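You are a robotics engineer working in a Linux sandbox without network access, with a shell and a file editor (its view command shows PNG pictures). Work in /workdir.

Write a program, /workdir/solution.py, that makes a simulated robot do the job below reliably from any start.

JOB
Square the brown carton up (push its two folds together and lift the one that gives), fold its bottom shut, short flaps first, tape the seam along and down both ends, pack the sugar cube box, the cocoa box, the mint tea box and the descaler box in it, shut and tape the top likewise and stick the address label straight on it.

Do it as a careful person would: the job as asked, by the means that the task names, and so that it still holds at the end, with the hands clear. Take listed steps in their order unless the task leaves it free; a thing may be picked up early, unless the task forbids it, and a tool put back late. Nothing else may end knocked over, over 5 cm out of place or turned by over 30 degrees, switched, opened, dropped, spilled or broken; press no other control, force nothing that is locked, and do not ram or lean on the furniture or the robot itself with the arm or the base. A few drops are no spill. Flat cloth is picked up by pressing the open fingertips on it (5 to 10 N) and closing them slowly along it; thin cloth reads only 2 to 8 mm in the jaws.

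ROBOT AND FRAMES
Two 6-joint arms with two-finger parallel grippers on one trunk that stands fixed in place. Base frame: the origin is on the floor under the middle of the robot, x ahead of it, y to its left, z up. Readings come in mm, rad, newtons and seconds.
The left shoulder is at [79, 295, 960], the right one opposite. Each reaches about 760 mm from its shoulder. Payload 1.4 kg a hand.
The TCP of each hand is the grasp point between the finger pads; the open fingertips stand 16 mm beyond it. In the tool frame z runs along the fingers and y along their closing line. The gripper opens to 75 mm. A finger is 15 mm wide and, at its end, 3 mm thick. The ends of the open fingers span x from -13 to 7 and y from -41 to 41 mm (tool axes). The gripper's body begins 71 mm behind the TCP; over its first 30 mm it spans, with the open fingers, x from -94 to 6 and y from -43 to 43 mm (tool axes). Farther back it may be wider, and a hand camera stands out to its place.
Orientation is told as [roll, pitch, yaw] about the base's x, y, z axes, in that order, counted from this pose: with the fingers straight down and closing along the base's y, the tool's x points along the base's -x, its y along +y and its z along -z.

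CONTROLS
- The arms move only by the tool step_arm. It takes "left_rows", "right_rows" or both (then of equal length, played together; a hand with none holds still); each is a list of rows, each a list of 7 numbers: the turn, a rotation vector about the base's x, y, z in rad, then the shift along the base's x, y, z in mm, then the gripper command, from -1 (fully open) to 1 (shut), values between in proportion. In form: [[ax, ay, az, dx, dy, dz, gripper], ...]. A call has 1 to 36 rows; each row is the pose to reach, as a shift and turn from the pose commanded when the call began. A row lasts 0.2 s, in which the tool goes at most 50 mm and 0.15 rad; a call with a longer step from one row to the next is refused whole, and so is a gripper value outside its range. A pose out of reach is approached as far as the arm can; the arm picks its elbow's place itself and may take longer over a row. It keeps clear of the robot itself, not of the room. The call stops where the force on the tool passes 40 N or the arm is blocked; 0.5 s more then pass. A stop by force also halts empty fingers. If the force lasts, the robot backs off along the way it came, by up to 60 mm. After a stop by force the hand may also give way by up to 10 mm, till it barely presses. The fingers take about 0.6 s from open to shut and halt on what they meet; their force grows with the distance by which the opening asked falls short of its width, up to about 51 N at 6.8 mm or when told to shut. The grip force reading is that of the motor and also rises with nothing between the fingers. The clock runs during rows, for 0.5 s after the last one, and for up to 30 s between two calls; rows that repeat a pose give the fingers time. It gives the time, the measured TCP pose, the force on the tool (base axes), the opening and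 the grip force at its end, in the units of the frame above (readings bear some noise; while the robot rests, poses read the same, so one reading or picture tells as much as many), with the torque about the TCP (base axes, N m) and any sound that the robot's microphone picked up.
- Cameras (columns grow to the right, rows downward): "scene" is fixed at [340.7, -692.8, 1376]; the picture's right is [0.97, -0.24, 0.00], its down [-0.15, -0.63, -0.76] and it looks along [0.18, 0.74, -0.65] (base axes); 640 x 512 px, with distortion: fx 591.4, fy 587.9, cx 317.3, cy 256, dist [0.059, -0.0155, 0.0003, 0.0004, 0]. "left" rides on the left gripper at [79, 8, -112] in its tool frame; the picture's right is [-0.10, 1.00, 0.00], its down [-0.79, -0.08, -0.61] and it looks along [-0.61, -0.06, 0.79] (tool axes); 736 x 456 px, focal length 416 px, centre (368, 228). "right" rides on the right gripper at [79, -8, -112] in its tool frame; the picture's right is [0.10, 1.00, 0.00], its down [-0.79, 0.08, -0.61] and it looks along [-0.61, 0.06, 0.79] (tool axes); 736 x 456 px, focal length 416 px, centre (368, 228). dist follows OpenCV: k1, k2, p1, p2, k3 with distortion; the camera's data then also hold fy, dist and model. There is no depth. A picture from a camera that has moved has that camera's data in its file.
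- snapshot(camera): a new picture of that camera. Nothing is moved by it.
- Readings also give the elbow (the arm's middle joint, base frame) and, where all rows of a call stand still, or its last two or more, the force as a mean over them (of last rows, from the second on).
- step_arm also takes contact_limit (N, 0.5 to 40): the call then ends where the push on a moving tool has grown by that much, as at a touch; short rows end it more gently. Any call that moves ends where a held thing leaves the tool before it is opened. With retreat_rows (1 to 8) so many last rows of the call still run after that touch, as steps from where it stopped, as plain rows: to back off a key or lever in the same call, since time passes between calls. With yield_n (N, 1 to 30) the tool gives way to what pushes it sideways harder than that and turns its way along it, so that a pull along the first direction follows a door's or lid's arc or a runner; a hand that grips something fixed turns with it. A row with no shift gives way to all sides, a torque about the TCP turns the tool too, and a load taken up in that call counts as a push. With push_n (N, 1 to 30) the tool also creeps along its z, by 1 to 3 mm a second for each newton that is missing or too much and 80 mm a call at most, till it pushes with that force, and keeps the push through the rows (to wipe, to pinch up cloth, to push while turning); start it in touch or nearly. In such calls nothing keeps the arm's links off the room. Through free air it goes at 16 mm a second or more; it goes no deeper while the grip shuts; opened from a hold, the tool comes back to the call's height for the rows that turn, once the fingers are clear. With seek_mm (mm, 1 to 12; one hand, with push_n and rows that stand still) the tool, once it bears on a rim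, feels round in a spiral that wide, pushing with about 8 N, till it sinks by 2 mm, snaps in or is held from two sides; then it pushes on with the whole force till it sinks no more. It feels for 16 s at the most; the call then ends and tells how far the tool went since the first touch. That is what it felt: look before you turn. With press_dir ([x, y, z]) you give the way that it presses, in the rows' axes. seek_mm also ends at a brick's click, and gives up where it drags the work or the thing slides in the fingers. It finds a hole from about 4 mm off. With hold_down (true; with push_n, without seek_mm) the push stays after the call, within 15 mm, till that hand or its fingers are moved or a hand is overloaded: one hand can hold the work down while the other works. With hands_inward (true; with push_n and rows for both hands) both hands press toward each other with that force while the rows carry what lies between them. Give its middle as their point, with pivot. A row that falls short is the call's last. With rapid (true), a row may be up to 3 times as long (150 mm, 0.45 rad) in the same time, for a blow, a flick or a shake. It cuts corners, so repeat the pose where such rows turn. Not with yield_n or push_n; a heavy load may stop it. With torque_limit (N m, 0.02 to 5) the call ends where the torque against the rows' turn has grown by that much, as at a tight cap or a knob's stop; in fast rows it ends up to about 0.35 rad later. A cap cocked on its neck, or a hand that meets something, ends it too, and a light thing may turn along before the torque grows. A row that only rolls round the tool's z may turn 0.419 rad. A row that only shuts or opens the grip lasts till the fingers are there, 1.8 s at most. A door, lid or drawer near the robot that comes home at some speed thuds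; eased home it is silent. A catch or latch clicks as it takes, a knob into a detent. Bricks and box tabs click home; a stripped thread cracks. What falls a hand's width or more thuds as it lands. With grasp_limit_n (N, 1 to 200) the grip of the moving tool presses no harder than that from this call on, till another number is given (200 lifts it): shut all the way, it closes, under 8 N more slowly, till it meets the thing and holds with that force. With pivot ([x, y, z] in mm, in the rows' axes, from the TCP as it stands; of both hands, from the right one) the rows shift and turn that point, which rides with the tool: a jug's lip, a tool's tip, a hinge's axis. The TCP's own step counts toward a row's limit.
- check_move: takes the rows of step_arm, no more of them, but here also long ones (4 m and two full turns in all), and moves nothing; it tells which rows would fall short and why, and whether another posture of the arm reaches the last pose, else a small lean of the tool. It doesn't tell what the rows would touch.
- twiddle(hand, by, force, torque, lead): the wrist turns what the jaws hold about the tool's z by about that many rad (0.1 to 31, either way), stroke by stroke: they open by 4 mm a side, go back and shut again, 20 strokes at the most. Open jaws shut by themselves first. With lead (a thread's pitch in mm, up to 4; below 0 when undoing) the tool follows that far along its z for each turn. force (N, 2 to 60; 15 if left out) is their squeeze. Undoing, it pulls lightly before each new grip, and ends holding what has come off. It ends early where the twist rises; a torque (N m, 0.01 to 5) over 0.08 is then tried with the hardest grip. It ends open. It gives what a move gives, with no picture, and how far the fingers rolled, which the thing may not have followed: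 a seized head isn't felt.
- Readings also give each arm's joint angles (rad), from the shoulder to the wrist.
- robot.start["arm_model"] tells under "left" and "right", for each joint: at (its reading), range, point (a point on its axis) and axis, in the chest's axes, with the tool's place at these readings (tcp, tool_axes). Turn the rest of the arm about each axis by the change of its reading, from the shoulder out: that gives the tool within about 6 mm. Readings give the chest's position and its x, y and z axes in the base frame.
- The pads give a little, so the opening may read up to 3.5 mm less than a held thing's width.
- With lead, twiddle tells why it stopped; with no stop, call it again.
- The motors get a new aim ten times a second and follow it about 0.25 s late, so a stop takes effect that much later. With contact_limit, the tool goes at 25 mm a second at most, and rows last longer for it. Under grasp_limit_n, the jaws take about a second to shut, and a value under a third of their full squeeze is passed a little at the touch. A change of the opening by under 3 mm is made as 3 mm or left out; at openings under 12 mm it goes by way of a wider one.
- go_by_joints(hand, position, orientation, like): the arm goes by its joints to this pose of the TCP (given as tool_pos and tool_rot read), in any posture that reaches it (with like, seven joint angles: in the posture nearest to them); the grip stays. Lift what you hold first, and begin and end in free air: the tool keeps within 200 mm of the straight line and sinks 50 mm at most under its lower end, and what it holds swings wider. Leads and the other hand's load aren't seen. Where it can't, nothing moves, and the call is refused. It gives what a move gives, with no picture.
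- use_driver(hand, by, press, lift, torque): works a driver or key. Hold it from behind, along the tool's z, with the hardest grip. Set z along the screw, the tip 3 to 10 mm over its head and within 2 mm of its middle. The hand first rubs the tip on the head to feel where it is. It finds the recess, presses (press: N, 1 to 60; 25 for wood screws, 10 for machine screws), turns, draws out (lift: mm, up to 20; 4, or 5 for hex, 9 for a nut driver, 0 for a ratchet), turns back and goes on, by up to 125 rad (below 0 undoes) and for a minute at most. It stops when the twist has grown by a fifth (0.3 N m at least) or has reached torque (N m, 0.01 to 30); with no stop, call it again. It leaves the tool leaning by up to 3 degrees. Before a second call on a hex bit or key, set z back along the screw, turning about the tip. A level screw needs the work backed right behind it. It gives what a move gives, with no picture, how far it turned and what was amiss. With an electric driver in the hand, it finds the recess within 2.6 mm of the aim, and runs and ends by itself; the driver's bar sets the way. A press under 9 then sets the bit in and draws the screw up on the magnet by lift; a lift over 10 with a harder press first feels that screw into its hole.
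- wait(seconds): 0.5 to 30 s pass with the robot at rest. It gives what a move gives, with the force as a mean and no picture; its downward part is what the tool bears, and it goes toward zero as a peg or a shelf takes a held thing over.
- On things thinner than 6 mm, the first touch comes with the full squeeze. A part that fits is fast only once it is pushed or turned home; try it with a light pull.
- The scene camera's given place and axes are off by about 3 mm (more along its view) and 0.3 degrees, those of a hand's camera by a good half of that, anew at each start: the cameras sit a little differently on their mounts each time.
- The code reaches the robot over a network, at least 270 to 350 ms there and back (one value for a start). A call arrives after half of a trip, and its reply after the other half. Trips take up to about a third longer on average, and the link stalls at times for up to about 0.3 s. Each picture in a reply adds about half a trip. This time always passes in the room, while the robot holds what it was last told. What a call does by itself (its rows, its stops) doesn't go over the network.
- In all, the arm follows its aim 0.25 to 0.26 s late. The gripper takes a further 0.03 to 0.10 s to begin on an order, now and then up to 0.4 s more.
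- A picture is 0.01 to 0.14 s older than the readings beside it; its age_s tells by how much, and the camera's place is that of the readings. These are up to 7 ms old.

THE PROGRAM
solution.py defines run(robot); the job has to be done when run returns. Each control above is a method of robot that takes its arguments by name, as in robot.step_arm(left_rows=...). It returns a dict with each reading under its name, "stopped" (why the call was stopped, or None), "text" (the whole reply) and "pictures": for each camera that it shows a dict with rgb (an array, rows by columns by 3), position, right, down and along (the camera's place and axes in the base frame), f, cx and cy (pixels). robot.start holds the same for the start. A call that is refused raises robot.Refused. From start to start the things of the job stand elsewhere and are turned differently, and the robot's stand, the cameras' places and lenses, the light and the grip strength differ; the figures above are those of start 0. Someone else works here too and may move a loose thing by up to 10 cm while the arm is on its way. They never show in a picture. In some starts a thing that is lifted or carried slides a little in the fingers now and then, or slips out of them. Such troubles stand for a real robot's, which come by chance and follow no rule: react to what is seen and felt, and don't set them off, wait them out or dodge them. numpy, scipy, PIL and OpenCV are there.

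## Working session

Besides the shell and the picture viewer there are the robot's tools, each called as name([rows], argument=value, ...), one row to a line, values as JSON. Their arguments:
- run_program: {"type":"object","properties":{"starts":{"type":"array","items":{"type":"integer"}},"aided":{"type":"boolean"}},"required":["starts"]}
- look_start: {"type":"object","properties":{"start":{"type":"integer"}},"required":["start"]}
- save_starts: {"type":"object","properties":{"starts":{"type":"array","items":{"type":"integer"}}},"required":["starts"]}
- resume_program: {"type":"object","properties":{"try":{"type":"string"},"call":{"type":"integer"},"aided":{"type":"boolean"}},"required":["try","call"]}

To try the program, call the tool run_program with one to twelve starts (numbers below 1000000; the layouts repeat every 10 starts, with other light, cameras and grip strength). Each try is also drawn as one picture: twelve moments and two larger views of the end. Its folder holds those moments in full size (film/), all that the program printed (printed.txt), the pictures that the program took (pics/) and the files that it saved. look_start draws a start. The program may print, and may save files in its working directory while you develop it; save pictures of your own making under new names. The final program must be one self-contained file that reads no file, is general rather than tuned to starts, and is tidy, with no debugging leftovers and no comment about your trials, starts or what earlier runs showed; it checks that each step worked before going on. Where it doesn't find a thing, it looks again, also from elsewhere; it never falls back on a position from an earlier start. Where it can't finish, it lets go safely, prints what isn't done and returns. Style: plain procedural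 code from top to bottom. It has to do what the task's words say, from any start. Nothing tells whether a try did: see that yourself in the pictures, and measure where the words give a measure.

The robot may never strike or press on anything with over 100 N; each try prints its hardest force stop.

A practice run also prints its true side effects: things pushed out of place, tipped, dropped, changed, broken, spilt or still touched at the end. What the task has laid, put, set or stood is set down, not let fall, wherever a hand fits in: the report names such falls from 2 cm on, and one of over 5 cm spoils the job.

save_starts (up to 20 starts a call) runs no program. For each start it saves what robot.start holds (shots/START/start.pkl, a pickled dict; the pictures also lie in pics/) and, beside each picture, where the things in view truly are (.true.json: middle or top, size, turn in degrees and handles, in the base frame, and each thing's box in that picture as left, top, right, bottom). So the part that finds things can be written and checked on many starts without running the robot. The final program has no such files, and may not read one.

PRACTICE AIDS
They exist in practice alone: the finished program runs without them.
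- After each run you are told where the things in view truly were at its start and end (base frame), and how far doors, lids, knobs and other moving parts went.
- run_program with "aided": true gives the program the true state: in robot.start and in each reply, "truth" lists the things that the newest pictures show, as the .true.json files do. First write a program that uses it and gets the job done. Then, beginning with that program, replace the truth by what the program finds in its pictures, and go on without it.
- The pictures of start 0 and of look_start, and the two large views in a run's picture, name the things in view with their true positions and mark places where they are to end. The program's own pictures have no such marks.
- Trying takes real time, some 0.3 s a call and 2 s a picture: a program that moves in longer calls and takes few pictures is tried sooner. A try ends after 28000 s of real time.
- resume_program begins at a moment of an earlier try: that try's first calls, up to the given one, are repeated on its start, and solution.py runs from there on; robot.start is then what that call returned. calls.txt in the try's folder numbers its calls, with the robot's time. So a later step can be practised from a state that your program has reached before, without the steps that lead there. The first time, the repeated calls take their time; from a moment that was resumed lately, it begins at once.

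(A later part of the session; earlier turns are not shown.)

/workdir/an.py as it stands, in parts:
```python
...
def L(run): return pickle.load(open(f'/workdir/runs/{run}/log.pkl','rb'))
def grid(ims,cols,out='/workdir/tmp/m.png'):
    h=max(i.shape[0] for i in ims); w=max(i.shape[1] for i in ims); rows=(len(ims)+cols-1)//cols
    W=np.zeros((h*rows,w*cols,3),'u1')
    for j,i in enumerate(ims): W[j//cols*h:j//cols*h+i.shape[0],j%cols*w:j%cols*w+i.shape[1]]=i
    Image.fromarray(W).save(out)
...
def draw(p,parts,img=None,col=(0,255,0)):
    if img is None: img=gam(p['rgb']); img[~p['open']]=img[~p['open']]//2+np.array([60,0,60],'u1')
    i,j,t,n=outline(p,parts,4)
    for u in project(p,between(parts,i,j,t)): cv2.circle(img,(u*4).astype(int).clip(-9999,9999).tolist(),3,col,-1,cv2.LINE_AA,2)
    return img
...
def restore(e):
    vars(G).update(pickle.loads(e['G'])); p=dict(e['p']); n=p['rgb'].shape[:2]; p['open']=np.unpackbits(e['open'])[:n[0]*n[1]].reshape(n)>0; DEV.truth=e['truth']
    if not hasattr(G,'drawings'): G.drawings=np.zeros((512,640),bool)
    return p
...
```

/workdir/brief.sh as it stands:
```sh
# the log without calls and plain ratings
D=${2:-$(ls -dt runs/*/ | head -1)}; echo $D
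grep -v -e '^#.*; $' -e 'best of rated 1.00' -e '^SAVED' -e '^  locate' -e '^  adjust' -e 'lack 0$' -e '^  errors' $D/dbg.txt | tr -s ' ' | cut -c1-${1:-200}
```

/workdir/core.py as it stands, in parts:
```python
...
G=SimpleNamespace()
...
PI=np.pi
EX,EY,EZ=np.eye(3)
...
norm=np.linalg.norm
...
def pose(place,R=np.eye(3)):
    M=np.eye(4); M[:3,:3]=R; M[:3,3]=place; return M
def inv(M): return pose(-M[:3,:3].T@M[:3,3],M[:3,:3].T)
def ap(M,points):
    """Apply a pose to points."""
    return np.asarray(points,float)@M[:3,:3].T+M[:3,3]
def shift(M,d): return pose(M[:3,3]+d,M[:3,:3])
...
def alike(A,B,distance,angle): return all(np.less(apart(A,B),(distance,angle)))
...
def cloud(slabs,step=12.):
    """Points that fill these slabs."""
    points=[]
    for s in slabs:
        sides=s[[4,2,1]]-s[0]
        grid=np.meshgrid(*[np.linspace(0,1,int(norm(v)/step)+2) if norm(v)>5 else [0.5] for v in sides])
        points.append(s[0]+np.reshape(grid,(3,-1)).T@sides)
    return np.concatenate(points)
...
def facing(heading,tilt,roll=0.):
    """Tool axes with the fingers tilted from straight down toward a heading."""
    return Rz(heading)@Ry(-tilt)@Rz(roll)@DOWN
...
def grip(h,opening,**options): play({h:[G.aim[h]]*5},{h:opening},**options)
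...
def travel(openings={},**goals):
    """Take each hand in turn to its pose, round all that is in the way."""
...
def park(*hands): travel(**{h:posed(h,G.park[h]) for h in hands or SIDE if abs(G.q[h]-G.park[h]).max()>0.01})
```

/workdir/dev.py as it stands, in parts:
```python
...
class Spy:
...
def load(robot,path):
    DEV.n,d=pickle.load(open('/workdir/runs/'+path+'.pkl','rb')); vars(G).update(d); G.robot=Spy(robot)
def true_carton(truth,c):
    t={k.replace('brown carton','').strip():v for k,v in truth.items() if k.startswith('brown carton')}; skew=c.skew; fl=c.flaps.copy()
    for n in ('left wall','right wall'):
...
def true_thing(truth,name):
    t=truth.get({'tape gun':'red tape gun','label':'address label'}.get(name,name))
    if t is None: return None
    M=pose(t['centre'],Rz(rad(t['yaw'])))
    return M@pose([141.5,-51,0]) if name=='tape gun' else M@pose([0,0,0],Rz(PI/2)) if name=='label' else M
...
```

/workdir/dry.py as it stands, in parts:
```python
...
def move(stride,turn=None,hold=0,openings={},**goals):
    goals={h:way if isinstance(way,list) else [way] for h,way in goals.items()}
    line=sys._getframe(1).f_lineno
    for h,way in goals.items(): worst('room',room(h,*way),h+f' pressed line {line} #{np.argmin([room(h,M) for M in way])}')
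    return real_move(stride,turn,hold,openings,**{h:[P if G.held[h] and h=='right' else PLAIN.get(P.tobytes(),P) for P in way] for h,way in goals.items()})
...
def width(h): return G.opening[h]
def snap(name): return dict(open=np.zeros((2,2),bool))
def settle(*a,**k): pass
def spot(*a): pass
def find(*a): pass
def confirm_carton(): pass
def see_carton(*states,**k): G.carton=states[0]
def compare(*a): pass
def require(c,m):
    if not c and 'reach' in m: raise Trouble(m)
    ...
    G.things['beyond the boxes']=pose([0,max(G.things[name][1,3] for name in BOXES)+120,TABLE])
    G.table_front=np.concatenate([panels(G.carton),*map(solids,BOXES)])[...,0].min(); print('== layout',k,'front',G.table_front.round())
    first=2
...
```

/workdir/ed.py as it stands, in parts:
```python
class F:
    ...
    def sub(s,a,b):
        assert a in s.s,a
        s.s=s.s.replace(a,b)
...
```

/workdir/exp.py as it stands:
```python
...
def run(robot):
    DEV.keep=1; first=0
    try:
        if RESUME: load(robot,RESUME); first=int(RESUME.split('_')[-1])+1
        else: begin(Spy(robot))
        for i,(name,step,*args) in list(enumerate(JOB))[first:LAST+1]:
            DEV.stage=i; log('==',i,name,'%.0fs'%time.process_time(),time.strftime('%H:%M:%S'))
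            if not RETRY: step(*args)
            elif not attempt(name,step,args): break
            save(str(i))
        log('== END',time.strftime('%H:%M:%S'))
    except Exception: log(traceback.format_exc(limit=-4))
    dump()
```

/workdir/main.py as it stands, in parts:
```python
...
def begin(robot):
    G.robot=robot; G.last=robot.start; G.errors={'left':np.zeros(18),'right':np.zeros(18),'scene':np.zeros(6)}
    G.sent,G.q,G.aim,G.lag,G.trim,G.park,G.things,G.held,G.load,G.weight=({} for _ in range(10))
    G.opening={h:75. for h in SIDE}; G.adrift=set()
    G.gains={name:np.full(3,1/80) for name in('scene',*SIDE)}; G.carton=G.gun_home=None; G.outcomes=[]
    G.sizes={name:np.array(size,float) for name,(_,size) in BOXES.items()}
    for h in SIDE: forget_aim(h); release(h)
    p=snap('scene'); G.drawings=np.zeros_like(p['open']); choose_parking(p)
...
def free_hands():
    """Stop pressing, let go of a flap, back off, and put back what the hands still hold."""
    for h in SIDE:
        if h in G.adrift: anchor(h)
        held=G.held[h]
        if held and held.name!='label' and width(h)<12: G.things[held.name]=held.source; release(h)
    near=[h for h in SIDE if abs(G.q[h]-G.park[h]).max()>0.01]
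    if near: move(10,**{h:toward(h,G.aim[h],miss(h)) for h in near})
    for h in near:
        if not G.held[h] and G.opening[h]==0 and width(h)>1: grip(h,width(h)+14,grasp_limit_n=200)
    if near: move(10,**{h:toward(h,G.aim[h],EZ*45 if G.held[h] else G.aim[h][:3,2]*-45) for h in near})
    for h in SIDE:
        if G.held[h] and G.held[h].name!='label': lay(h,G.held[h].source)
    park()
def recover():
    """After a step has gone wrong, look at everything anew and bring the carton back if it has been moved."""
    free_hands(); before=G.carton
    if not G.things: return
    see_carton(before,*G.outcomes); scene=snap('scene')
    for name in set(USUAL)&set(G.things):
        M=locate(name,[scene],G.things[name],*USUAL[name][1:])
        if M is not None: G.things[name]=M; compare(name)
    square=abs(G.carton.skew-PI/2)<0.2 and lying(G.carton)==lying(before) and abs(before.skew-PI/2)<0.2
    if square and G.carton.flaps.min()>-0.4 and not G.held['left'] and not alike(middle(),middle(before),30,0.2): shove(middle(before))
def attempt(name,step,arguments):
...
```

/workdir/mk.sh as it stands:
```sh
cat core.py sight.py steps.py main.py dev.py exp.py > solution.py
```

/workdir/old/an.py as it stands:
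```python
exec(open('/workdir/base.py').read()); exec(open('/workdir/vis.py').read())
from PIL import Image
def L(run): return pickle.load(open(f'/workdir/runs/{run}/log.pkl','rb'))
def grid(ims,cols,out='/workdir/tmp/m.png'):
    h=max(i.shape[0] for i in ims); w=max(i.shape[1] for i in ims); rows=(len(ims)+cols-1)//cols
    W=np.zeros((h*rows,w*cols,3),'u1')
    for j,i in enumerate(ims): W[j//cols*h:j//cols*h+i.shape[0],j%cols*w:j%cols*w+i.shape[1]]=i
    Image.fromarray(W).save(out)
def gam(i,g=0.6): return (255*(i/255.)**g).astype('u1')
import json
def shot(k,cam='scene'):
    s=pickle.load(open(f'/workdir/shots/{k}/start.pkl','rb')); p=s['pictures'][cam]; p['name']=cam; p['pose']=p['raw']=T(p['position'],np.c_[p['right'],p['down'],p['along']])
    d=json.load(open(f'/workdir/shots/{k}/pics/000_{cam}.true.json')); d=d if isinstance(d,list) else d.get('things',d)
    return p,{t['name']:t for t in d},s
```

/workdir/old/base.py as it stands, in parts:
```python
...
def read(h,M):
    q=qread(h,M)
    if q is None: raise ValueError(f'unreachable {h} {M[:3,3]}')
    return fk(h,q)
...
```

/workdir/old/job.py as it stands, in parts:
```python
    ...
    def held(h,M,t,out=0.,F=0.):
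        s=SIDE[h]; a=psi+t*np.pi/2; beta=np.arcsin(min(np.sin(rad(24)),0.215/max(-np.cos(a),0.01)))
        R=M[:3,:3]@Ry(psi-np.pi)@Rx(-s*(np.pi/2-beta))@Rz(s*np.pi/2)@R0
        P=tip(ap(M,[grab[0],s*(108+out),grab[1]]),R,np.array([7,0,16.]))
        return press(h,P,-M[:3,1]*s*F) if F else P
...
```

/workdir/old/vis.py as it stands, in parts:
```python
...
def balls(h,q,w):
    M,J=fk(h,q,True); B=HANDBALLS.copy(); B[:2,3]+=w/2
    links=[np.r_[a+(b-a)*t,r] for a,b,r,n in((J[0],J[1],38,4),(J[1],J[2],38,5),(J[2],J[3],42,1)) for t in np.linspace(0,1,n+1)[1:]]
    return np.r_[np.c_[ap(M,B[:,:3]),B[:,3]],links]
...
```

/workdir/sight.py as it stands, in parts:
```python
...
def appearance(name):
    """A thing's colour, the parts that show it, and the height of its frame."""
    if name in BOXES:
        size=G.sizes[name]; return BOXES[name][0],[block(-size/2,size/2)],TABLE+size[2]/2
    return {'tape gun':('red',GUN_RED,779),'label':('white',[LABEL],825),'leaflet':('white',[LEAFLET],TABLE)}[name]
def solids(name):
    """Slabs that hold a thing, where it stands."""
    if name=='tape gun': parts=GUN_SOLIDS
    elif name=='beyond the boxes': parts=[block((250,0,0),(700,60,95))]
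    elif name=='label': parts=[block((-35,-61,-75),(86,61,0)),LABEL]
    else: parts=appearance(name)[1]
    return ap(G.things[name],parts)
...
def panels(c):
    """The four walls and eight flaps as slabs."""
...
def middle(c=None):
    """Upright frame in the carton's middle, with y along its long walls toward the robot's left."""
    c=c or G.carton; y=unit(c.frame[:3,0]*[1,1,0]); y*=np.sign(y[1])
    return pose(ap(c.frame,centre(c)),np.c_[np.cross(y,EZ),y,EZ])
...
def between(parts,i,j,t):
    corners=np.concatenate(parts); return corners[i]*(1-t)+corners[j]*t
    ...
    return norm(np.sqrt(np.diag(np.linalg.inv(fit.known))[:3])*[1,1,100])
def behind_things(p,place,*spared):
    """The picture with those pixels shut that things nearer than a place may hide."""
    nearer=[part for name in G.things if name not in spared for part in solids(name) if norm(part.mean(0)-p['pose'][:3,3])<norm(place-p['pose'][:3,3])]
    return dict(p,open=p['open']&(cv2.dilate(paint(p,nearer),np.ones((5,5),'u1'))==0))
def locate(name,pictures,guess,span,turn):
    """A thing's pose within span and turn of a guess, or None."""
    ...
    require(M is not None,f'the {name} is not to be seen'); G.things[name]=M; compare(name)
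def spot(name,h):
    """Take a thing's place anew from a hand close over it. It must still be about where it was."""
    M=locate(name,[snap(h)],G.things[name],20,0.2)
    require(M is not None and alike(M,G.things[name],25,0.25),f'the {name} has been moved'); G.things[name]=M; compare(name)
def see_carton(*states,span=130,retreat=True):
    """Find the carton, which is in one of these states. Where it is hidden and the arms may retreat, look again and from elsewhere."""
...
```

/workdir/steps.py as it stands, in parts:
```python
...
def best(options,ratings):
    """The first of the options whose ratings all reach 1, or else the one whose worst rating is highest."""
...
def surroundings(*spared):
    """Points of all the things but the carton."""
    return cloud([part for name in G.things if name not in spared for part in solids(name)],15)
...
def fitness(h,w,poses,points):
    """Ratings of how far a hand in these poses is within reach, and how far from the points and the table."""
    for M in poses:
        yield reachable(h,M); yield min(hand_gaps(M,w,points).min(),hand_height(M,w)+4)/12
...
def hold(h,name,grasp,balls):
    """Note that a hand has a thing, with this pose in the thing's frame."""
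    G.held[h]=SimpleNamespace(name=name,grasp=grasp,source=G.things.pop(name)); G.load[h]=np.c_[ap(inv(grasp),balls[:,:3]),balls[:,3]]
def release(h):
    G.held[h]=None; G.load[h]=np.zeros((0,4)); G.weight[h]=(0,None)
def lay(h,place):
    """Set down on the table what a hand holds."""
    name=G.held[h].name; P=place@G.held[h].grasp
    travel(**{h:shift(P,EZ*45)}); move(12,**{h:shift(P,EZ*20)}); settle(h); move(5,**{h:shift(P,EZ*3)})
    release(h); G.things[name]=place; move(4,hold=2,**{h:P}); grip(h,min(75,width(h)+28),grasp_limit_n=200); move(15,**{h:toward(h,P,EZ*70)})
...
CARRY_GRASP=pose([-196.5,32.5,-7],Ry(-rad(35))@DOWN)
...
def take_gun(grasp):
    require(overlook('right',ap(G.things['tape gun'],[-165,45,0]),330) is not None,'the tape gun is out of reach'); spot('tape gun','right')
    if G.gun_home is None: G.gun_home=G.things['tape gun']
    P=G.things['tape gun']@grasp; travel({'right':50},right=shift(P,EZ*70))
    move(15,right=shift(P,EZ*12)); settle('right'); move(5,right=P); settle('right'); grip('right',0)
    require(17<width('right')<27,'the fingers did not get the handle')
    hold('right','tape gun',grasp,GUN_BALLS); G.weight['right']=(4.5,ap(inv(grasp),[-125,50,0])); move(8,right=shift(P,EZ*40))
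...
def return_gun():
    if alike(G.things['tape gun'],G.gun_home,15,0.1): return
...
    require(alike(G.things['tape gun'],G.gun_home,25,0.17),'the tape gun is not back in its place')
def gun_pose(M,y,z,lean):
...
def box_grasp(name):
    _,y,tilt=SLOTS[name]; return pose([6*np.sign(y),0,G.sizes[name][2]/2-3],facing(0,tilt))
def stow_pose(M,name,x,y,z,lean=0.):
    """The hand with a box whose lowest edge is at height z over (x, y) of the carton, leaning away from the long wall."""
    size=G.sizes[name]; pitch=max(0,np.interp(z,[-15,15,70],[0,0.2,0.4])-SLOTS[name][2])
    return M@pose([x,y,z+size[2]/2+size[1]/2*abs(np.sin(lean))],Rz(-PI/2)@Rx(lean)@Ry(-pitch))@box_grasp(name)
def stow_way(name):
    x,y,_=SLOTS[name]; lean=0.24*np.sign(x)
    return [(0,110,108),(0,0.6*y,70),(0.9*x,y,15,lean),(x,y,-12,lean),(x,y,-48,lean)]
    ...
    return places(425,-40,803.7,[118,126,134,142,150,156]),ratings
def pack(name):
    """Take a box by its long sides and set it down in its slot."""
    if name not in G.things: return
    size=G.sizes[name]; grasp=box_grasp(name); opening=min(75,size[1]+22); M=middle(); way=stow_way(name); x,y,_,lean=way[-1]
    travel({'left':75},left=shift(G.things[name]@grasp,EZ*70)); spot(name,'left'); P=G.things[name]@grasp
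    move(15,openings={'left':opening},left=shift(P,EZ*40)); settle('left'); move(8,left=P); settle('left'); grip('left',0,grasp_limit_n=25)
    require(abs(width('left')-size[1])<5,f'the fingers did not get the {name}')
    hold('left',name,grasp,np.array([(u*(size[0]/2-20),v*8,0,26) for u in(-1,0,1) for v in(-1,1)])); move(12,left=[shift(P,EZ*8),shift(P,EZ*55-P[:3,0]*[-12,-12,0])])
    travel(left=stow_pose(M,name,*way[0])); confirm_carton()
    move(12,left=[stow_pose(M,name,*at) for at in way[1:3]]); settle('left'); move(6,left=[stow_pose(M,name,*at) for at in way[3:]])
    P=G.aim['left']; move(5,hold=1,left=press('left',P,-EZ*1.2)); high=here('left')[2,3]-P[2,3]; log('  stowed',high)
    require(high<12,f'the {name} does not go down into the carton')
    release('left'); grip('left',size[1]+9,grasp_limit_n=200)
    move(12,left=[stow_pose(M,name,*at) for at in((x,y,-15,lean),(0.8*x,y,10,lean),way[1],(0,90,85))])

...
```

```bash
cd /workdir; sh brief.sh | grep -v '^ carton' | tail -70
```

```text
runs/091_start12/
== 10 lay the carton down 1s 06:13:34
 best of rated 0.96 @15 tumble.<locals>.holdable
 best of rated 0.69 @7 shove_postures.<locals>.on_the_way
 route left 1 7 lack 1 
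 SEE carton [491. -91. 877.] 144 sk 87 [90 90 90 90 0 0 0 0] err [-2.3 0.4 0.7] -0.0 true sk 87 [ 90 98 90 100 1 0 0 0] tilt 0
 SEE carton [500. -31. 877.] 88 sk 87 [90 90 90 90 0 0 0 0]
 route left 1 4 lack 0 
 SEE carton [500. -30. 877.] 88 sk 87 [90 90 90 90 0 0 0 0] err [-1.5 0.6 0.6] 0.1 true sk 87 [ 90 98 90 100 1 0 0 0] tilt 0
 clamp 208.95427715909963
 route left 1 3 lack 0 
 SEE carton [482. -24. 828.] 90 sk 87 [90 90 90 90 0 0 0 0]
== 11 stand the carton up 6s 06:14:46
 best of rated 0.92 @10 shove_postures.<locals>.on_the_way
 best of rated 0.84 @3 shove_postures.<locals>.<lambda>
 best of rated 0.93 @26 shove_postures.<locals>.on_the_way
 SEE carton [482. -25. 828.] 90 sk 86 [90 90 90 90 0 0 0 0] err [-1.3 0.1 -0.4] 0.3 true sk 87 [90 90 90 90 1 0 1 0] tilt 0
 route left 1 11 lack 2 
 SEE carton [500. -51. 828.] 116 sk 87 [90 90 90 90 0 0 0 0]
 route left 1 8 lack 0 
 SEE carton [500. -51. 828.] 116 sk 87 [90 90 90 90 0 0 0 0] err [-1.4 1.3 -0.3] 0.2 true sk 87 [90 90 90 90 1 0 1 0] tilt 0
 SEE carton [424. -38. 804.] 119 sk 88 [90 90 90 90 0 1 1 0]
== 12 splay the short top flaps 12s 06:15:53
 SEE carton [424. -38. 804.] 119 sk 87 [90 90 90 90 0 0 1 0] err [-2.5 -1.7 1.5] 0.1 true sk 87 [90 97 90 98 0 0 1 0] tilt 0
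#368 t=1016 
 SEE carton [425. -37. 804.] 118 sk 88 [ 90 90 90 90 1 -49 1 -70]
== 13 pack the sugar cube box 14s 06:16:24
 SEE sugar cube box [355. 245. 768.] 0 err [-4.9 0.6 0. ] -0.2
Traceback (most recent call last):
 File "solution.py", line 1206, in run
 if not RETRY: step(*args)
 ~~~~^^^^^^^
 File "solution.py", line 1060, in pack
 require(abs(width('left')-size[1])<5,f'the fingers did not get the {name}')
 ~~~~~~~^^^^^^^^^^^^^^^^^^^^^^^^^^^^^^^^^^^^^^^^^^^^^^^^^^^^^^^^^^^^^^^^^^^^
 File "solution.py", line 21, in require
 if not condition: raise Trouble(complaint)
 ^^^^^^^^^^^^^^^^^^^^^^^^
<run_path>.Trouble: the fingers did not get the sugar cube box
```

```bash
cd /workdir; D=runs/091_start12; awk '/== 13/,/Trace/' $D/dbg.txt | tr -s ' '| cut -c1-200; grep SAVED $D/dbg.txt | tr '\n' ' '; cat > t.py <<'E'
exec(open('an.py').read())
E_=L('091_start12'); ims=[]
e=E_[-1]; p=restore(e); print({k:v['centre'] for k,v in e['truth'].items() if 'box' in k})
N=true_thing(DEV.truth,'sugar cube box'); img=draw(p,[ap(N,appearance('sugar cube box')[1][0])]); ims.append(img)
ims.append(np.array(Image.open(sorted(__import__('glob').glob('runs/091_start12/film/*'))[-1]).convert('RGB')))
grid(ims,2)
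E
python3 t.py
```

```text
== 13 pack the sugar cube box 14s 06:16:24
#373 t=1032 L [364.5 241.4 853.6] e=[ 0.8 -2.2 0.6] F=[-2.3 1.3 1.3] w=74.6; 
 locate sugar cube box ['left'] [-2.7 1.1 0. ] seen 0.63 agree 1.00 fill 0.85 doubt 0.4
 SEE sugar cube box [355. 245. 768.] 0 err [-4.9 0.6 0. ] -0.2
#375 t=1034 L [363.9 243.7 825.5] e=[ 3. -1.1 2.5] F=[-0.2 0. 0.7] w=74.6; 
#376 t=1036 L [360.3 246.3 822.2] e=[-0.8 1.8 -0.8] F=[-0.7 0.1 1.8] w=74.6; 
#377 t=1037 L [359.7 245.4 822. ] e=[-1.5 0.9 -1. ] F=[-3.4 1. -0.3] w=74.6; 
#378 t=1038 L [361.6 245.3 822.9] e=[ 0.5 0.7 -0.1] F=[-2.7 0.2 -0.5] w=74.6; 
#379 t=1040 L [361.8 244.7 784.4] e=[0.8 0.1 1.4] F=[0.3 0.3 1.8] w=74.6; 
#380 t=1041 L [360.7 243.9 781.2] e=[-0.4 -0.7 -1.8] F=[-0.2 0.8 1.1] w=74.6; 
#381 t=1042 L [358.6 245. 782.1] e=[-2.7 0.4 -1. ] F=[ 0.8 0.9 -0.7] w=74.6; 
#382 t=1044 L [359.4 244.2 782. ] e=[-1.8 -0.4 -1.1] F=[ 0.2 0.1 -0.3] w=74.6; 
#383 t=1049 L [359.4 243.8 782. ] e=[-1.8 -0.9 -1.1] F=[ 1.2 -0.1 -1. ] w=0.0; 
Traceback (most recent call last):
SAVED 10 call 329 SAVED 11 call 359 SAVED 12 call 372 {'sugar cube box': [360.0, 244.0, 768.0], 'cocoa box': [360.0, 344.0, 770.0], 'mint tea box': [485.0, 244.0, 770.0], 'descaler box': [485.0, 344.0, 765.0]}
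```

View /workdir/tmp/m.png

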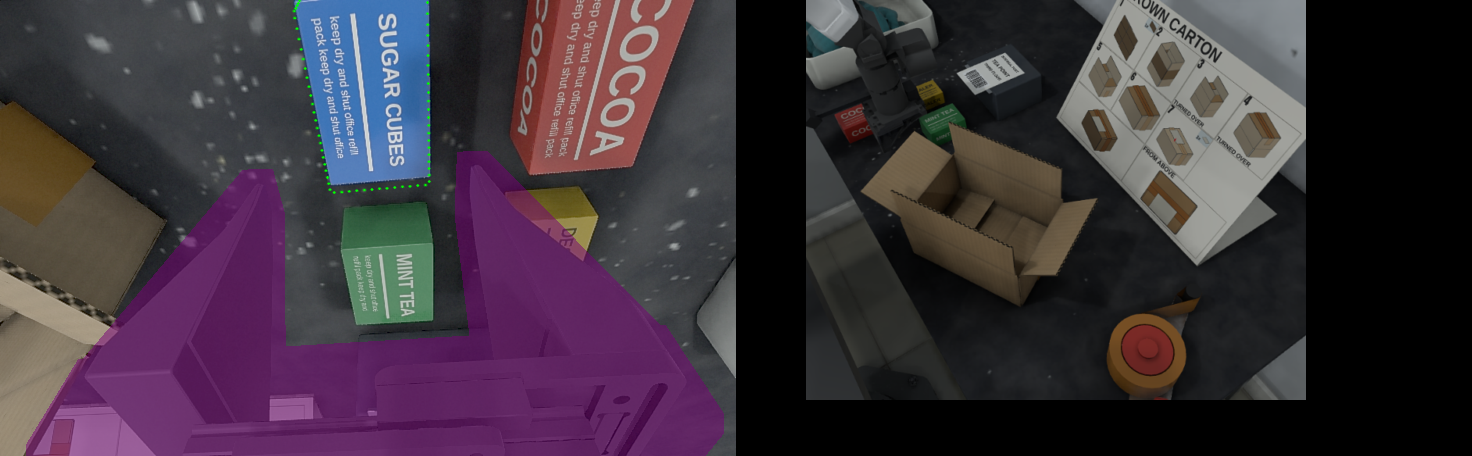

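```bash
cd /workdir; python3 - <<'E'
from ed import F
with F('sight.py') as f:
    f.sub('''    nearer=[part for name in G.things if name not in spared for part in solids(name) if norm(part.mean(0)-p['pose'][:3,3])<norm(place-p['pose'][:3,3])]
''','''    parts=[part for name in G.things if name!=spared for part in solids(name)]+list(panels(G.carton) if spared!='carton' else [])
    nearer=[part for part in parts if norm(part.mean(0)-p['pose'][:3,3])<norm(place-p['pose'][:3,3])]
''')
    f.sub("def behind_things(p,place,*spared):","def behind_things(p,place,spared='carton'):")
    f.between("def spot(name,h):","def see_carton(",'''def spot(name,h):
    """Take a thing's place anew from a hand close over it. It must still be about where it was."""
    M=locate(name,[snap(h)],G.things[name],20,0.2); G.sought=name
    require(M is not None and alike(M,G.things[name],25,0.25),f'the {name} is not where it was'); G.things[name]=M; compare(name)
''')
with F('steps.py') as f:
    f.sub("G.load[h]=np.c_[ap(inv(grasp),balls[:,:3]),balls[:,3]]\n","G.load[h]=np.c_[ap(inv(grasp),balls[:,:3]),balls[:,3]]; G.sought=None\n")
    f.between("def pack(name):","    travel(left=stow_pose(M,name,*way[0]))",'''def grasp_fitness(name,place,grasp):
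    points=np.r_[surroundings(name),cloud(panels(G.carton))]
    return fitness('left',G.sizes[name][1]+16,(place@grasp@pose([0,0,-back]) for back in(0,25,50)),points)
def take_box(name,grasp):
    """Take a box by its long sides and lift it."""
    size=G.sizes[name]; above=pose([0,0,-42/-grasp[2,2]**1])
    travel({'left':75},left=G.things[name]@grasp@above); settle('left'); spot(name,'left'); P=G.things[name]@grasp
    move(10,openings={'left':size[1]+18},left=P@pose([0,0,-28])); settle('left'); move(8,left=P); settle('left',within=2.5); grip('left',0,grasp_limit_n=25)
    require(abs(width('left')-size[1])<5,f'the fingers did not get the {name}')
    hold('left',name,grasp,np.array([(u*(size[0]/2-20),v*8,0,26) for u in(-1,0,1) for v in(-1,1)]))
    move(12,left=[shift(P,EZ*8),shift(P@pose([0,0,-42]),EZ*8)])
def free_box(name):
    """Where the hand has no room to take a box as its slot needs it, bring it back to where it first stood."""
    place=G.things[name]; home=G.homes[name]
    if alike(place,home,15,0.2) or min(grasp_fitness(name,place,box_grasp(name)))>0.3: return
    ways=sorted(product(np.arange(-0.3,1.25,0.15),(0,PI),range(-30,31,15)),key=lambda way: abs(way[0]-0.3)+way[1]+abs(way[2])/60)
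    def ratings(grasp):
        yield from grasp_fitness(name,place,grasp); yield from grasp_fitness(name,home,grasp)
    take_box(name,best([pose([along,0,G.sizes[name][2]/2-3],facing(heading,tilt)) for tilt,heading,along in ways],ratings)); lay('left',home)
def pack(name):
    """Set a box down in its slot."""
    if name not in G.things: return
    free_box(name); take_box(name,box_grasp(name)); size=G.sizes[name]; M=middle(); way=stow_way(name); x,y,_,lean=way[-1]
''')
    f.sub("-42/-grasp[2,2]**1","42/grasp[2,2]")
with F('sight.py') as f: f.sub("    G.table_front=","    G.homes=dict(G.things); G.table_front=")
with F('steps.py') as f:
    f.sub("    if G.gun_home is None: G.gun_home=G.things['tape gun']\n","")
    f.sub("""    if alike(G.things['tape gun'],G.gun_home,15,0.1): return
    take_gun(CARRY_GRASP); lay('right',G.gun_home); park(); find('tape gun')
    require(alike(G.things['tape gun'],G.gun_home,25,0.17),""","""    home=G.homes['tape gun']
    if alike(G.things['tape gun'],home,15,0.1): return
    take_gun(CARRY_GRASP); lay('right',home); park(); find('tape gun')
    require(alike(G.things['tape gun'],home,25,0.17),""")
with F('main.py') as f:
    f.sub("G.carton=G.gun_home=None","G.carton=G.sought=None")
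    f.sub("G.things[held.name]=held.source; release(h)","G.things[held.name]=held.source; G.sought=held.name; release(h)")
    f.sub("        if M is not None: G.things[name]=M; compare(name)\n","        if M is not None: G.things[name]=M; compare(name)\n    if G.sought in G.things: find(G.sought,scene); G.sought=None\n")
with F('dev.py') as f: f.sub("G.robot=Spy(robot)\n","G.robot=Spy(robot)\n    if 'homes' not in d: G.homes=dict(G.things); G.homes['tape gun']=G.gun_home; G.sought=None\n")
with F('dry.py') as f: f.sub("    G.table_front=","    G.homes=dict(G.things); G.table_front=")
with F('exp.py') as f: f.sub("RESUME='087_start12/st_9'; LAST=99; RETRY=0","RESUME='091_start12/st_12'; LAST=99; RETRY=1")
E
sh mk.sh; grep -v -e 'open the carton' -e '0.51 @' tmp/dall.txt | cut -c1-190 | head -60
```

```text
== layout 0 front 311.0
 fold the short bottom flaps: -> [435,-20.] 90 2s ['arms -6.82 L[-2,75,14.] R[ -2,-75,14.]'] 
 tape the seam: -> [490,-85.] 140 9s ['arms -0.72 L[ 0,47,69.] R[ 9,-57,217.]'] 
 tape the seam: -> [ 505,-115.] 135 4s ['room -0.08 right pressed line 353 #0', 'arms -5.61 L[ 11,-14,63.] R[ 4,190,153.]'] 
== layout 1 front 318.0
 fold the short bottom flaps: -> [420,-20.] 90 2s ['arms -6.82 L[-2,75,14.] R[ -2,-75,14.]'] 
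 fold the far long flap: -> [490,-85.] 140 9s ['route left 2 121 lack 9 (carton gap 9 at 1.6)'] 
 tape the seam: -> [490,-85.] 140 10s ['arms -0.72 L[ 0,47,69.] R[ 9,-57,217.]'] 
 tape the seam: -> [ 505,-115.] 135 5s ['room -0.08 right pressed line 353 #0', 'arms -5.61 L[ 11,-14,63.] R[ 4,190,153.]'] 
== layout 2 front 315.0
 fold the short bottom flaps: -> [435,10.] 90 2s ['arms -6.82 L[-2,75,14.] R[ -2,-75,14.]'] 
 tape the seam: -> [490,-85.] 140 11s ['arms -0.72 L[ 0,47,69.] R[ 9,-57,217.]'] 
 fold the far long flap: -> [ 505,-115.] 135 15s 
 tape the seam: -> [ 505,-115.] 135 7s ['room -0.08 right pressed line 353 #0', 'arms -5.61 L[ 11,-14,63.] R[ 4,190,153.]'] 
== layout 3 front 307.0
 fold the short bottom flaps: -> [450,-20.] 90 2s ['arms -6.82 L[-2,75,14.] R[ -2,-75,14.]'] 
 tape the seam: -> [490,-85.] 140 11s ['arms -0.72 L[ 0,47,69.] R[ 9,-57,217.]'] 
 fold the short top flaps: -> [425,-40.] 156 5s ['room 0.01 right pressed line 252 #3'] 
 fold the far long flap: -> [ 505,-115.] 135 19s 
 tape the seam: -> [ 505,-115.] 135 4s ['room -0.08 right pressed line 353 #0', 'arms -5.61 L[ 11,-14,63.] R[ 4,190,153.]'] 
== layout 4 front 265.0
 fold the short bottom flaps: -> [420,-20.] 90 3s ['arms -6.82 L[-2,75,14.] R[ -2,-75,14.]'] 
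 fold the far long flap: -> [490,-85.] 140 10s ['route left 2 121 lack 9 (carton gap 9 at 1.6)'] 
 tape the seam: -> [490,-85.] 140 8s ['arms -0.72 L[ 0,47,69.] R[ 9,-57,217.]'] 
 lay the carton down: -> [450,-20.] 90 6s ['thing 3.34 left beyond the boxes tcp[464,112,885.] at[499,364,845.] tool[ -87,-41,-239.]'] ['0.34 @14 tumble'] 
 fold the short top flaps: -> [395,-55.] 156 6s ['room 0.04 right pressed line 252 #3'] ['route left 2 43 lack 9 (trunk gap 2 at 2.5)'] 
 fold the far long flap: -> [ 490,-130.] 130 19s 
 tape the seam: -> [ 490,-130.] 130 4s ['room -0.00 right pressed line 353 #0', 'arms -14.59 L[ 10,-13,63.] R[ 4,189,151.]'] 
== layout 5 front 358.0
 fold the short bottom flaps: -> [435,-20.] 90 2s ['arms -6.82 L[-2,75,14.] R[ -2,-75,14.]'] 
 tape the seam: -> [490,-85.] 140 7s ['arms -0.72 L[ 0,47,69.] R[ 9,-57,217.]'] 
 fold the short top flaps: -> [425,-40.] 156 4s ['room 0.01 right pressed line 252 #3'] 
 fold the far long flap: -> [ 505,-115.] 135 19s 
 tape the seam: -> [ 505,-115.] 135 4s ['room -0.08 right pressed line 353 #0', 'arms -5.61 L[ 11,-14,63.] R[ 4,190,153.]'] 
== layout 6 front 250.0
 fold the short bottom flaps: -> [435,-20.] 90 2s ['arms -6.82 L[-2,75,14.] R[ -2,-75,14.]'] 
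 tape the seam: -> [490,-85.] 140 10s ['arms -0.72 L[ 0,47,69.] R[ 9,-57,217.]'] 
 fold the far long flap: -> [ 505,-115.] 135 17s 
 tape the seam: -> [ 505,-115.] 135 4s ['room -0.08 right pressed line 353 #0', 'arms -5.61 L[ 11,-14,63.] R[ 4,190,153.]'] 
== layout 7 front 350.0
 fold the short bottom flaps: -> [450,-20.] 90 2s ['arms -6.82 L[-2,75,14.] R[ -2,-75,14.]'] 
 tape the seam: -> [490,-85.] 140 9s ['arms -0.72 L[ 0,47,69.] R[ 9,-57,217.]'] 
 lay the carton down: -> [510,-35.] 90 4s ['room -0.01 right pressed line 178 #1'] ['0.34 @15 tumble'] 
 fold the short top flaps: -> [425,-55.] 156 4s ['room 0.03 right pressed line 252 #3'] 
 fold the far long flap: -> [ 505,-115.] 135 20s 
 tape the seam: -> [ 505,-115.] 135 5s ['room -0.08 right pressed line 353 #0', 'arms -5.61 L[ 11,-14,63.] R[ 4,190,153.]'] 
== layout 8 front 239.0
 fold the short bottom flaps: -> [405,-20.] 90 2s ['arms -6.82 L[-2,75,14.] R[ -2,-75,14.]'] 
 fold the far long flap: -> [490,-85.] 140 9s ['route left 1 121 lack 13 (carton gap -8 at 0.2)'] 
 tape the seam: -> [490,-85.] 140 12s ['arms -0.72 L[ 0,47,69.] R[ 9,-57,217.]'] 
 pack the mint tea box: -> [425,-40.] 118 3s ['thing 3.25 left label tcp[446,235,833.] at[498,220,825.] tool[-41,-26,26.]'] 
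 fold the far long flap: -> [ 505,-115.] 135 17s 
 tape the seam: -> [ 505,-115.] 135 6s ['room -0.08 right pressed line 353 #0', 'arms -5.61 L[ 11,-14,63.] R[ 4,190,153.]'] 
== layout 9 front 298.0
 fold the short bottom flaps: -> [435,-20.] 90 3s ['arms -6.82 L[-2,75,14.] R[ -2,-75,14.]'] 
 tape the seam: -> [490,-85.] 140 10s ['arms -0.72 L[ 0,47,69.] R[ 9,-57,217.]'] 
 fold the far long flap: -> [ 505,-115.] 135 18s 
 tape the seam: -> [ 505,-115.] 135 4s ['room -0.08 right pressed line 353 #0', 'arms -5.61 L[ 11,-14,63.] R[ 4,190,153.]'] 
```

resume_program(try="091_start12", call=372, aided=true)

```text
start 12: the program ran to its end; ended at 1063 s after 18 calls; force stops 0; side effects: none; picture: runs/092_start12/film.png
truly, at the start (base frame, mm): brown carton middle [455.0, 44.0, 752.0], turned -90.0 degrees; sugar cube box middle [360.0, 244.0, 768.0], turned 0.0 degrees; brown carton inside top [410.0, 44.0, 828.0], turned -90.0 degrees; cocoa box middle [360.0, 344.0, 770.0], turned 0.0 degrees; mint tea box middle [485.0, 244.0, 770.0], turned 0.0 degrees; descaler box middle [485.0, 344.0, 765.0], turned 0.0 degrees; address label middle [614.0, 269.0, 825.0], turned -90.0 degrees; brown carton front bottom flap middle [366.0, 44.0, 752.0], turned to 0.0 degrees (shut 90.0, open 0.0); brown carton left bottom flap middle [370.0, 74.0, 758.0], turned to 0.0 degrees (shut 90.0, open 0.0); brown carton back bottom flap middle [366.0, -106.0, 761.0], turned to 0.0 degrees (shut 90.0, open 0.0); brown carton right bottom flap middle [370.0, -136.0, 754.0], turned to -0.0 degrees (shut 90.0, open 0.0); brown carton left wall middle [455.0, 74.0, 758.0], turned to 2.0 degrees (shut 90.0, open 0.0); brown carton back wall middle [455.0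, -106.0, 761.0], turned to 178.0 degrees (shut 90.0, open 0.0); brown carton right wall middle [455.0, -136.0, 754.0], turned to 2.0 degrees (shut 90.0, open 0.0); brown carton left top flap middle [540.0, 74.0, 758.0], turned to 0.0 degrees (shut 90.0, open 0.0); brown carton front top flap middle [544.0, 44.0, 752.0], turned to 0.0 degrees (shut 90.0, open 0.0)
truly, at the end (base frame, mm): brown carton middle [494.0, 1.0, 802.0], turned -62.0 degrees; sugar cube box middle [363.0, 156.0, 768.0], turned 7.0 degrees; brown carton inside top [426.0, -36.0, 758.0], turned -62.0 degrees; cocoa box middle [360.0, 344.0, 770.0], turned 0.0 degrees; mint tea box middle [485.0, 244.0, 770.0], turned 0.0 degrees; descaler box middle [485.0, 344.0, 765.0], turned 0.0 degrees; address label middle [614.0, 269.0, 825.0], turned -90.0 degrees; brown carton left top flap middle [359.0, 86.0, 863.0], turned to -68.7 degrees (shut 90.0, open 0.0); brown carton left wall middle [377.0, 56.0, 802.0], turned to 87.4 degrees (shut 90.0, open 0.0); brown carton left bottom flap middle [397.0, 23.0, 761.0], turned to 97.4 degrees (shut 90.0, open 0.0); brown carton front bottom flap middle [460.0, -17.0, 752.0], turned to 90.3 degrees (shut 90.0, open 0.0); brown carton front top flap middle [494.0, 1.0, 891.0], turned to -0.1 degrees (shut 90.0, open 0.0); brown carton back wall middle [361.0, -78.0, 802.0], turned to 92.6 degrees (shut 90.0, open 0.0); brown carton back bottom flap middle [395.0, -60.0, 752.0], turned to 90.0 degrees (shut 90.0, open 0.0); brown carton back top flap middle [362.0, -77.0, 891.0], turned to 0.8 degrees (shut 90.0, open 0.0); brown carton right bottom flap middle [459.0, -100.0, 760.0], turned to 96.3 degrees (shut 90.0, open 0.0)
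truly, parts that move: brown carton front bottom flap turns from 90 (shut) to 0 (open) degrees: 0 at the start, 0 to 90.5 on the way, 90.3 at the end; brown carton left bottom flap turns from 90 (shut) to 0 (open) degrees: 0 at the start, 0 to 100.2 on the way, 97.4 at the end; brown carton back bottom flap turns from 90 (shut) to 0 (open) degrees: 0 at the start, 0 to 90.5 on the way, 90 at the end; brown carton right bottom flap turns from 90 (shut) to 0 (open) degrees: -0 at the start, -0 to 97.7 on the way, 96.3 at the end; brown carton left wall turns from 90 (shut) to 0 (open) degrees: 2 at the start, 2 to 87.4 on the way, 87.4 at the end; brown carton back wall turns from 90 (shut) to 0 (open) degrees: 178 at the start, 92.6 to 178 on the way, 92.6 at the end; brown carton right wall turns from 90 (shut) to 0 (open) degrees: 2 at the start, 2 to 87.4 on the way, 87.4 at the end; brown carton left top flap turns from 90 (shut) to 0 (open) degrees: 0 at the start, -117 to 0 on the way, -68.7 at the end
Could not pack the sugar cube box: the sugar cube box is not where it was.
Could not pack the sugar cube box: a move was cut short (out of reach).
Could not pack the sugar cube box: a move was cut short (out of reach).
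Could not pack the sugar cube box: a move was cut short (out of reach).
```

```bash
cd /workdir; sh brief.sh | grep -v -e '^ carton' -e 'route.*lack [0-4] ' -e 'best of rated 0.[6-9]' | tail -100
```

```text
runs/092_start12/
== 13 pack the sugar cube box 1s 06:21:00
TROUBLE the sugar cube box is not where it was Traceback (most recent call last):
 File "solution.py", line 1061, in take_box
 travel({'left':75},left=G.things[name]@grasp@above); settle('left'); spot(name,'left'); P=G.things[name]@grasp
 ~~~~^^^^^^^^^^^^^
 File "solution.py", line 571, in spot
 require(M is not None and alike(M,G.things[name],25,0.25),f'the {name} is not where it was'); G.things[name]=M; compare(name)
 ~~~~~~~^^^^^^^^^^^^^^^^^^^^^^^^^^^^^^^^^^^^^^^^^^^^^^^^^^^^^^^^^^^^^^^^^^^^^^^^^^^^^^^^^^^^^
 File "solution.py", line 21, in require
 if not condition: raise Trouble(complaint)
 ^^^^^^^^^^^^^^^^^^^^^^^^
<run_path>.Trouble: the sugar cube box is not where it was

 SEE carton [425. -37. 804.] 118 sk 88 [ 90 90 90 90 1 -49 0 -70]
 SEE mint tea box [482. 243. 770.] -1 err [-2.5 -0.8 0. ] -0.6
 SEE tape gun [ 627. -309. 779.] 47 err [1.1 7.2 0. ] 2.0
 SEE label [612. 269. 825.] 0 err [-2.4 0.2 0. ] 0.4
 SEE leaflet [694. -61. 750.] 0
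 SEE cocoa box [358. 343. 770.] -1 err [-2.3 -1.1 0. ] -0.6
 SEE descaler box [483. 343. 765.] -1 err [-2.4 -1. 0. ] -0.9
 SEE sugar cube box [359. 156. 768.] 6 err [-4.3 1. 0. ] -0.7
 best of rated -0.64 @4 free_box.<locals>.ratings
#384 t=1057 L [325.8 167.5 830.8] e=[19.2 17.8 5. ] F=[-1.3 1.7 3.9] w=74.6; ["left hand out of reach, approached as far as the arm can: row 20 (row 20: the arm would meet the robot's body; short by 2
TROUBLE a move was cut short (out of reach) Traceback (most recent call last):
 File "solution.py", line 1061, in take_box
 travel({'left':75},left=G.things[name]@grasp@above); settle('left'); spot(name,'left'); P=G.things[name]@grasp
 ~~~~~~^^^^^^^^^^^^^^^^^^^^^^^^^^^^^^^^^^^^^^^^^^^^^
 File "solution.py", line 291, in travel
 play({h:path},{h:[G.opening[h]]*half+[opening]*(len(path)-half)})
 ~~~~^^^^^^^^^^^^^^^^^^^^^^^^^^^^^^^^^^^^^^^^^^^^^^^^^^^^^^^^^^^^^
 File "solution.py", line 176, in play
 raise Trouble(f"a move was cut short ({G.last['stopped'] or 'out of reach'})")
<run_path>.Trouble: a move was cut short (out of reach)

#387 t=1060 L [324.5 167.5 830.6] e=[ 31.7 5.9 -30.2] F=[ 3.2 -1.4 -3.7] w=74.6; ["left hand out of reach, approached as far as the arm can: row 1 (row 1: the arm would meet the robot's body; short by
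TROUBLE a move was cut short (out of reach) Traceback (most recent call last):
 File "solution.py", line 1131, in free_hands
 if near: move(10,**{h:toward(h,G.aim[h],EZ*45 if G.held[h] else G.aim[h][:3,2]*-45) for h in near})
 ~~~~^^^^^^^^^^^^^^^^^^^^^^^^^^^^^^^^^^^^^^^^^^^^^^^^^^^^^^^^^^^^^^^^^^^^^^^^^^^^^^^^^^^^^^
 File "solution.py", line 191, in move
 return play({h:path+path[-1:]*hold for h,path in paths.items()},openings)
 File "solution.py", line 176, in play
 raise Trouble(f"a move was cut short ({G.last['stopped'] or 'out of reach'})")
<run_path>.Trouble: a move was cut short (out of reach)

#390 t=1063 L [324.7 167.8 830.3] e=[ 32.9 6. -30.1] F=[ 0.1 0.7 -0.5] w=74.6; ["left hand out of reach, approached as far as the arm can: row 1 (row 1: the arm would meet the robot's body; short by 1
TROUBLE a move was cut short (out of reach) Traceback (most recent call last):
 File "solution.py", line 1131, in free_hands
 if near: move(10,**{h:toward(h,G.aim[h],EZ*45 if G.held[h] else G.aim[h][:3,2]*-45) for h in near})
 ~~~~^^^^^^^^^^^^^^^^^^^^^^^^^^^^^^^^^^^^^^^^^^^^^^^^^^^^^^^^^^^^^^^^^^^^^^^^^^^^^^^^^^^^^^
 File "solution.py", line 191, in move
 return play({h:path+path[-1:]*hold for h,path in paths.items()},openings)
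 File "solution.py", line 176, in play
 raise Trouble(f"a move was cut short ({G.last['stopped'] or 'out of reach'})")
<run_path>.Trouble: a move was cut short (out of reach)

== END 06:21:30
```

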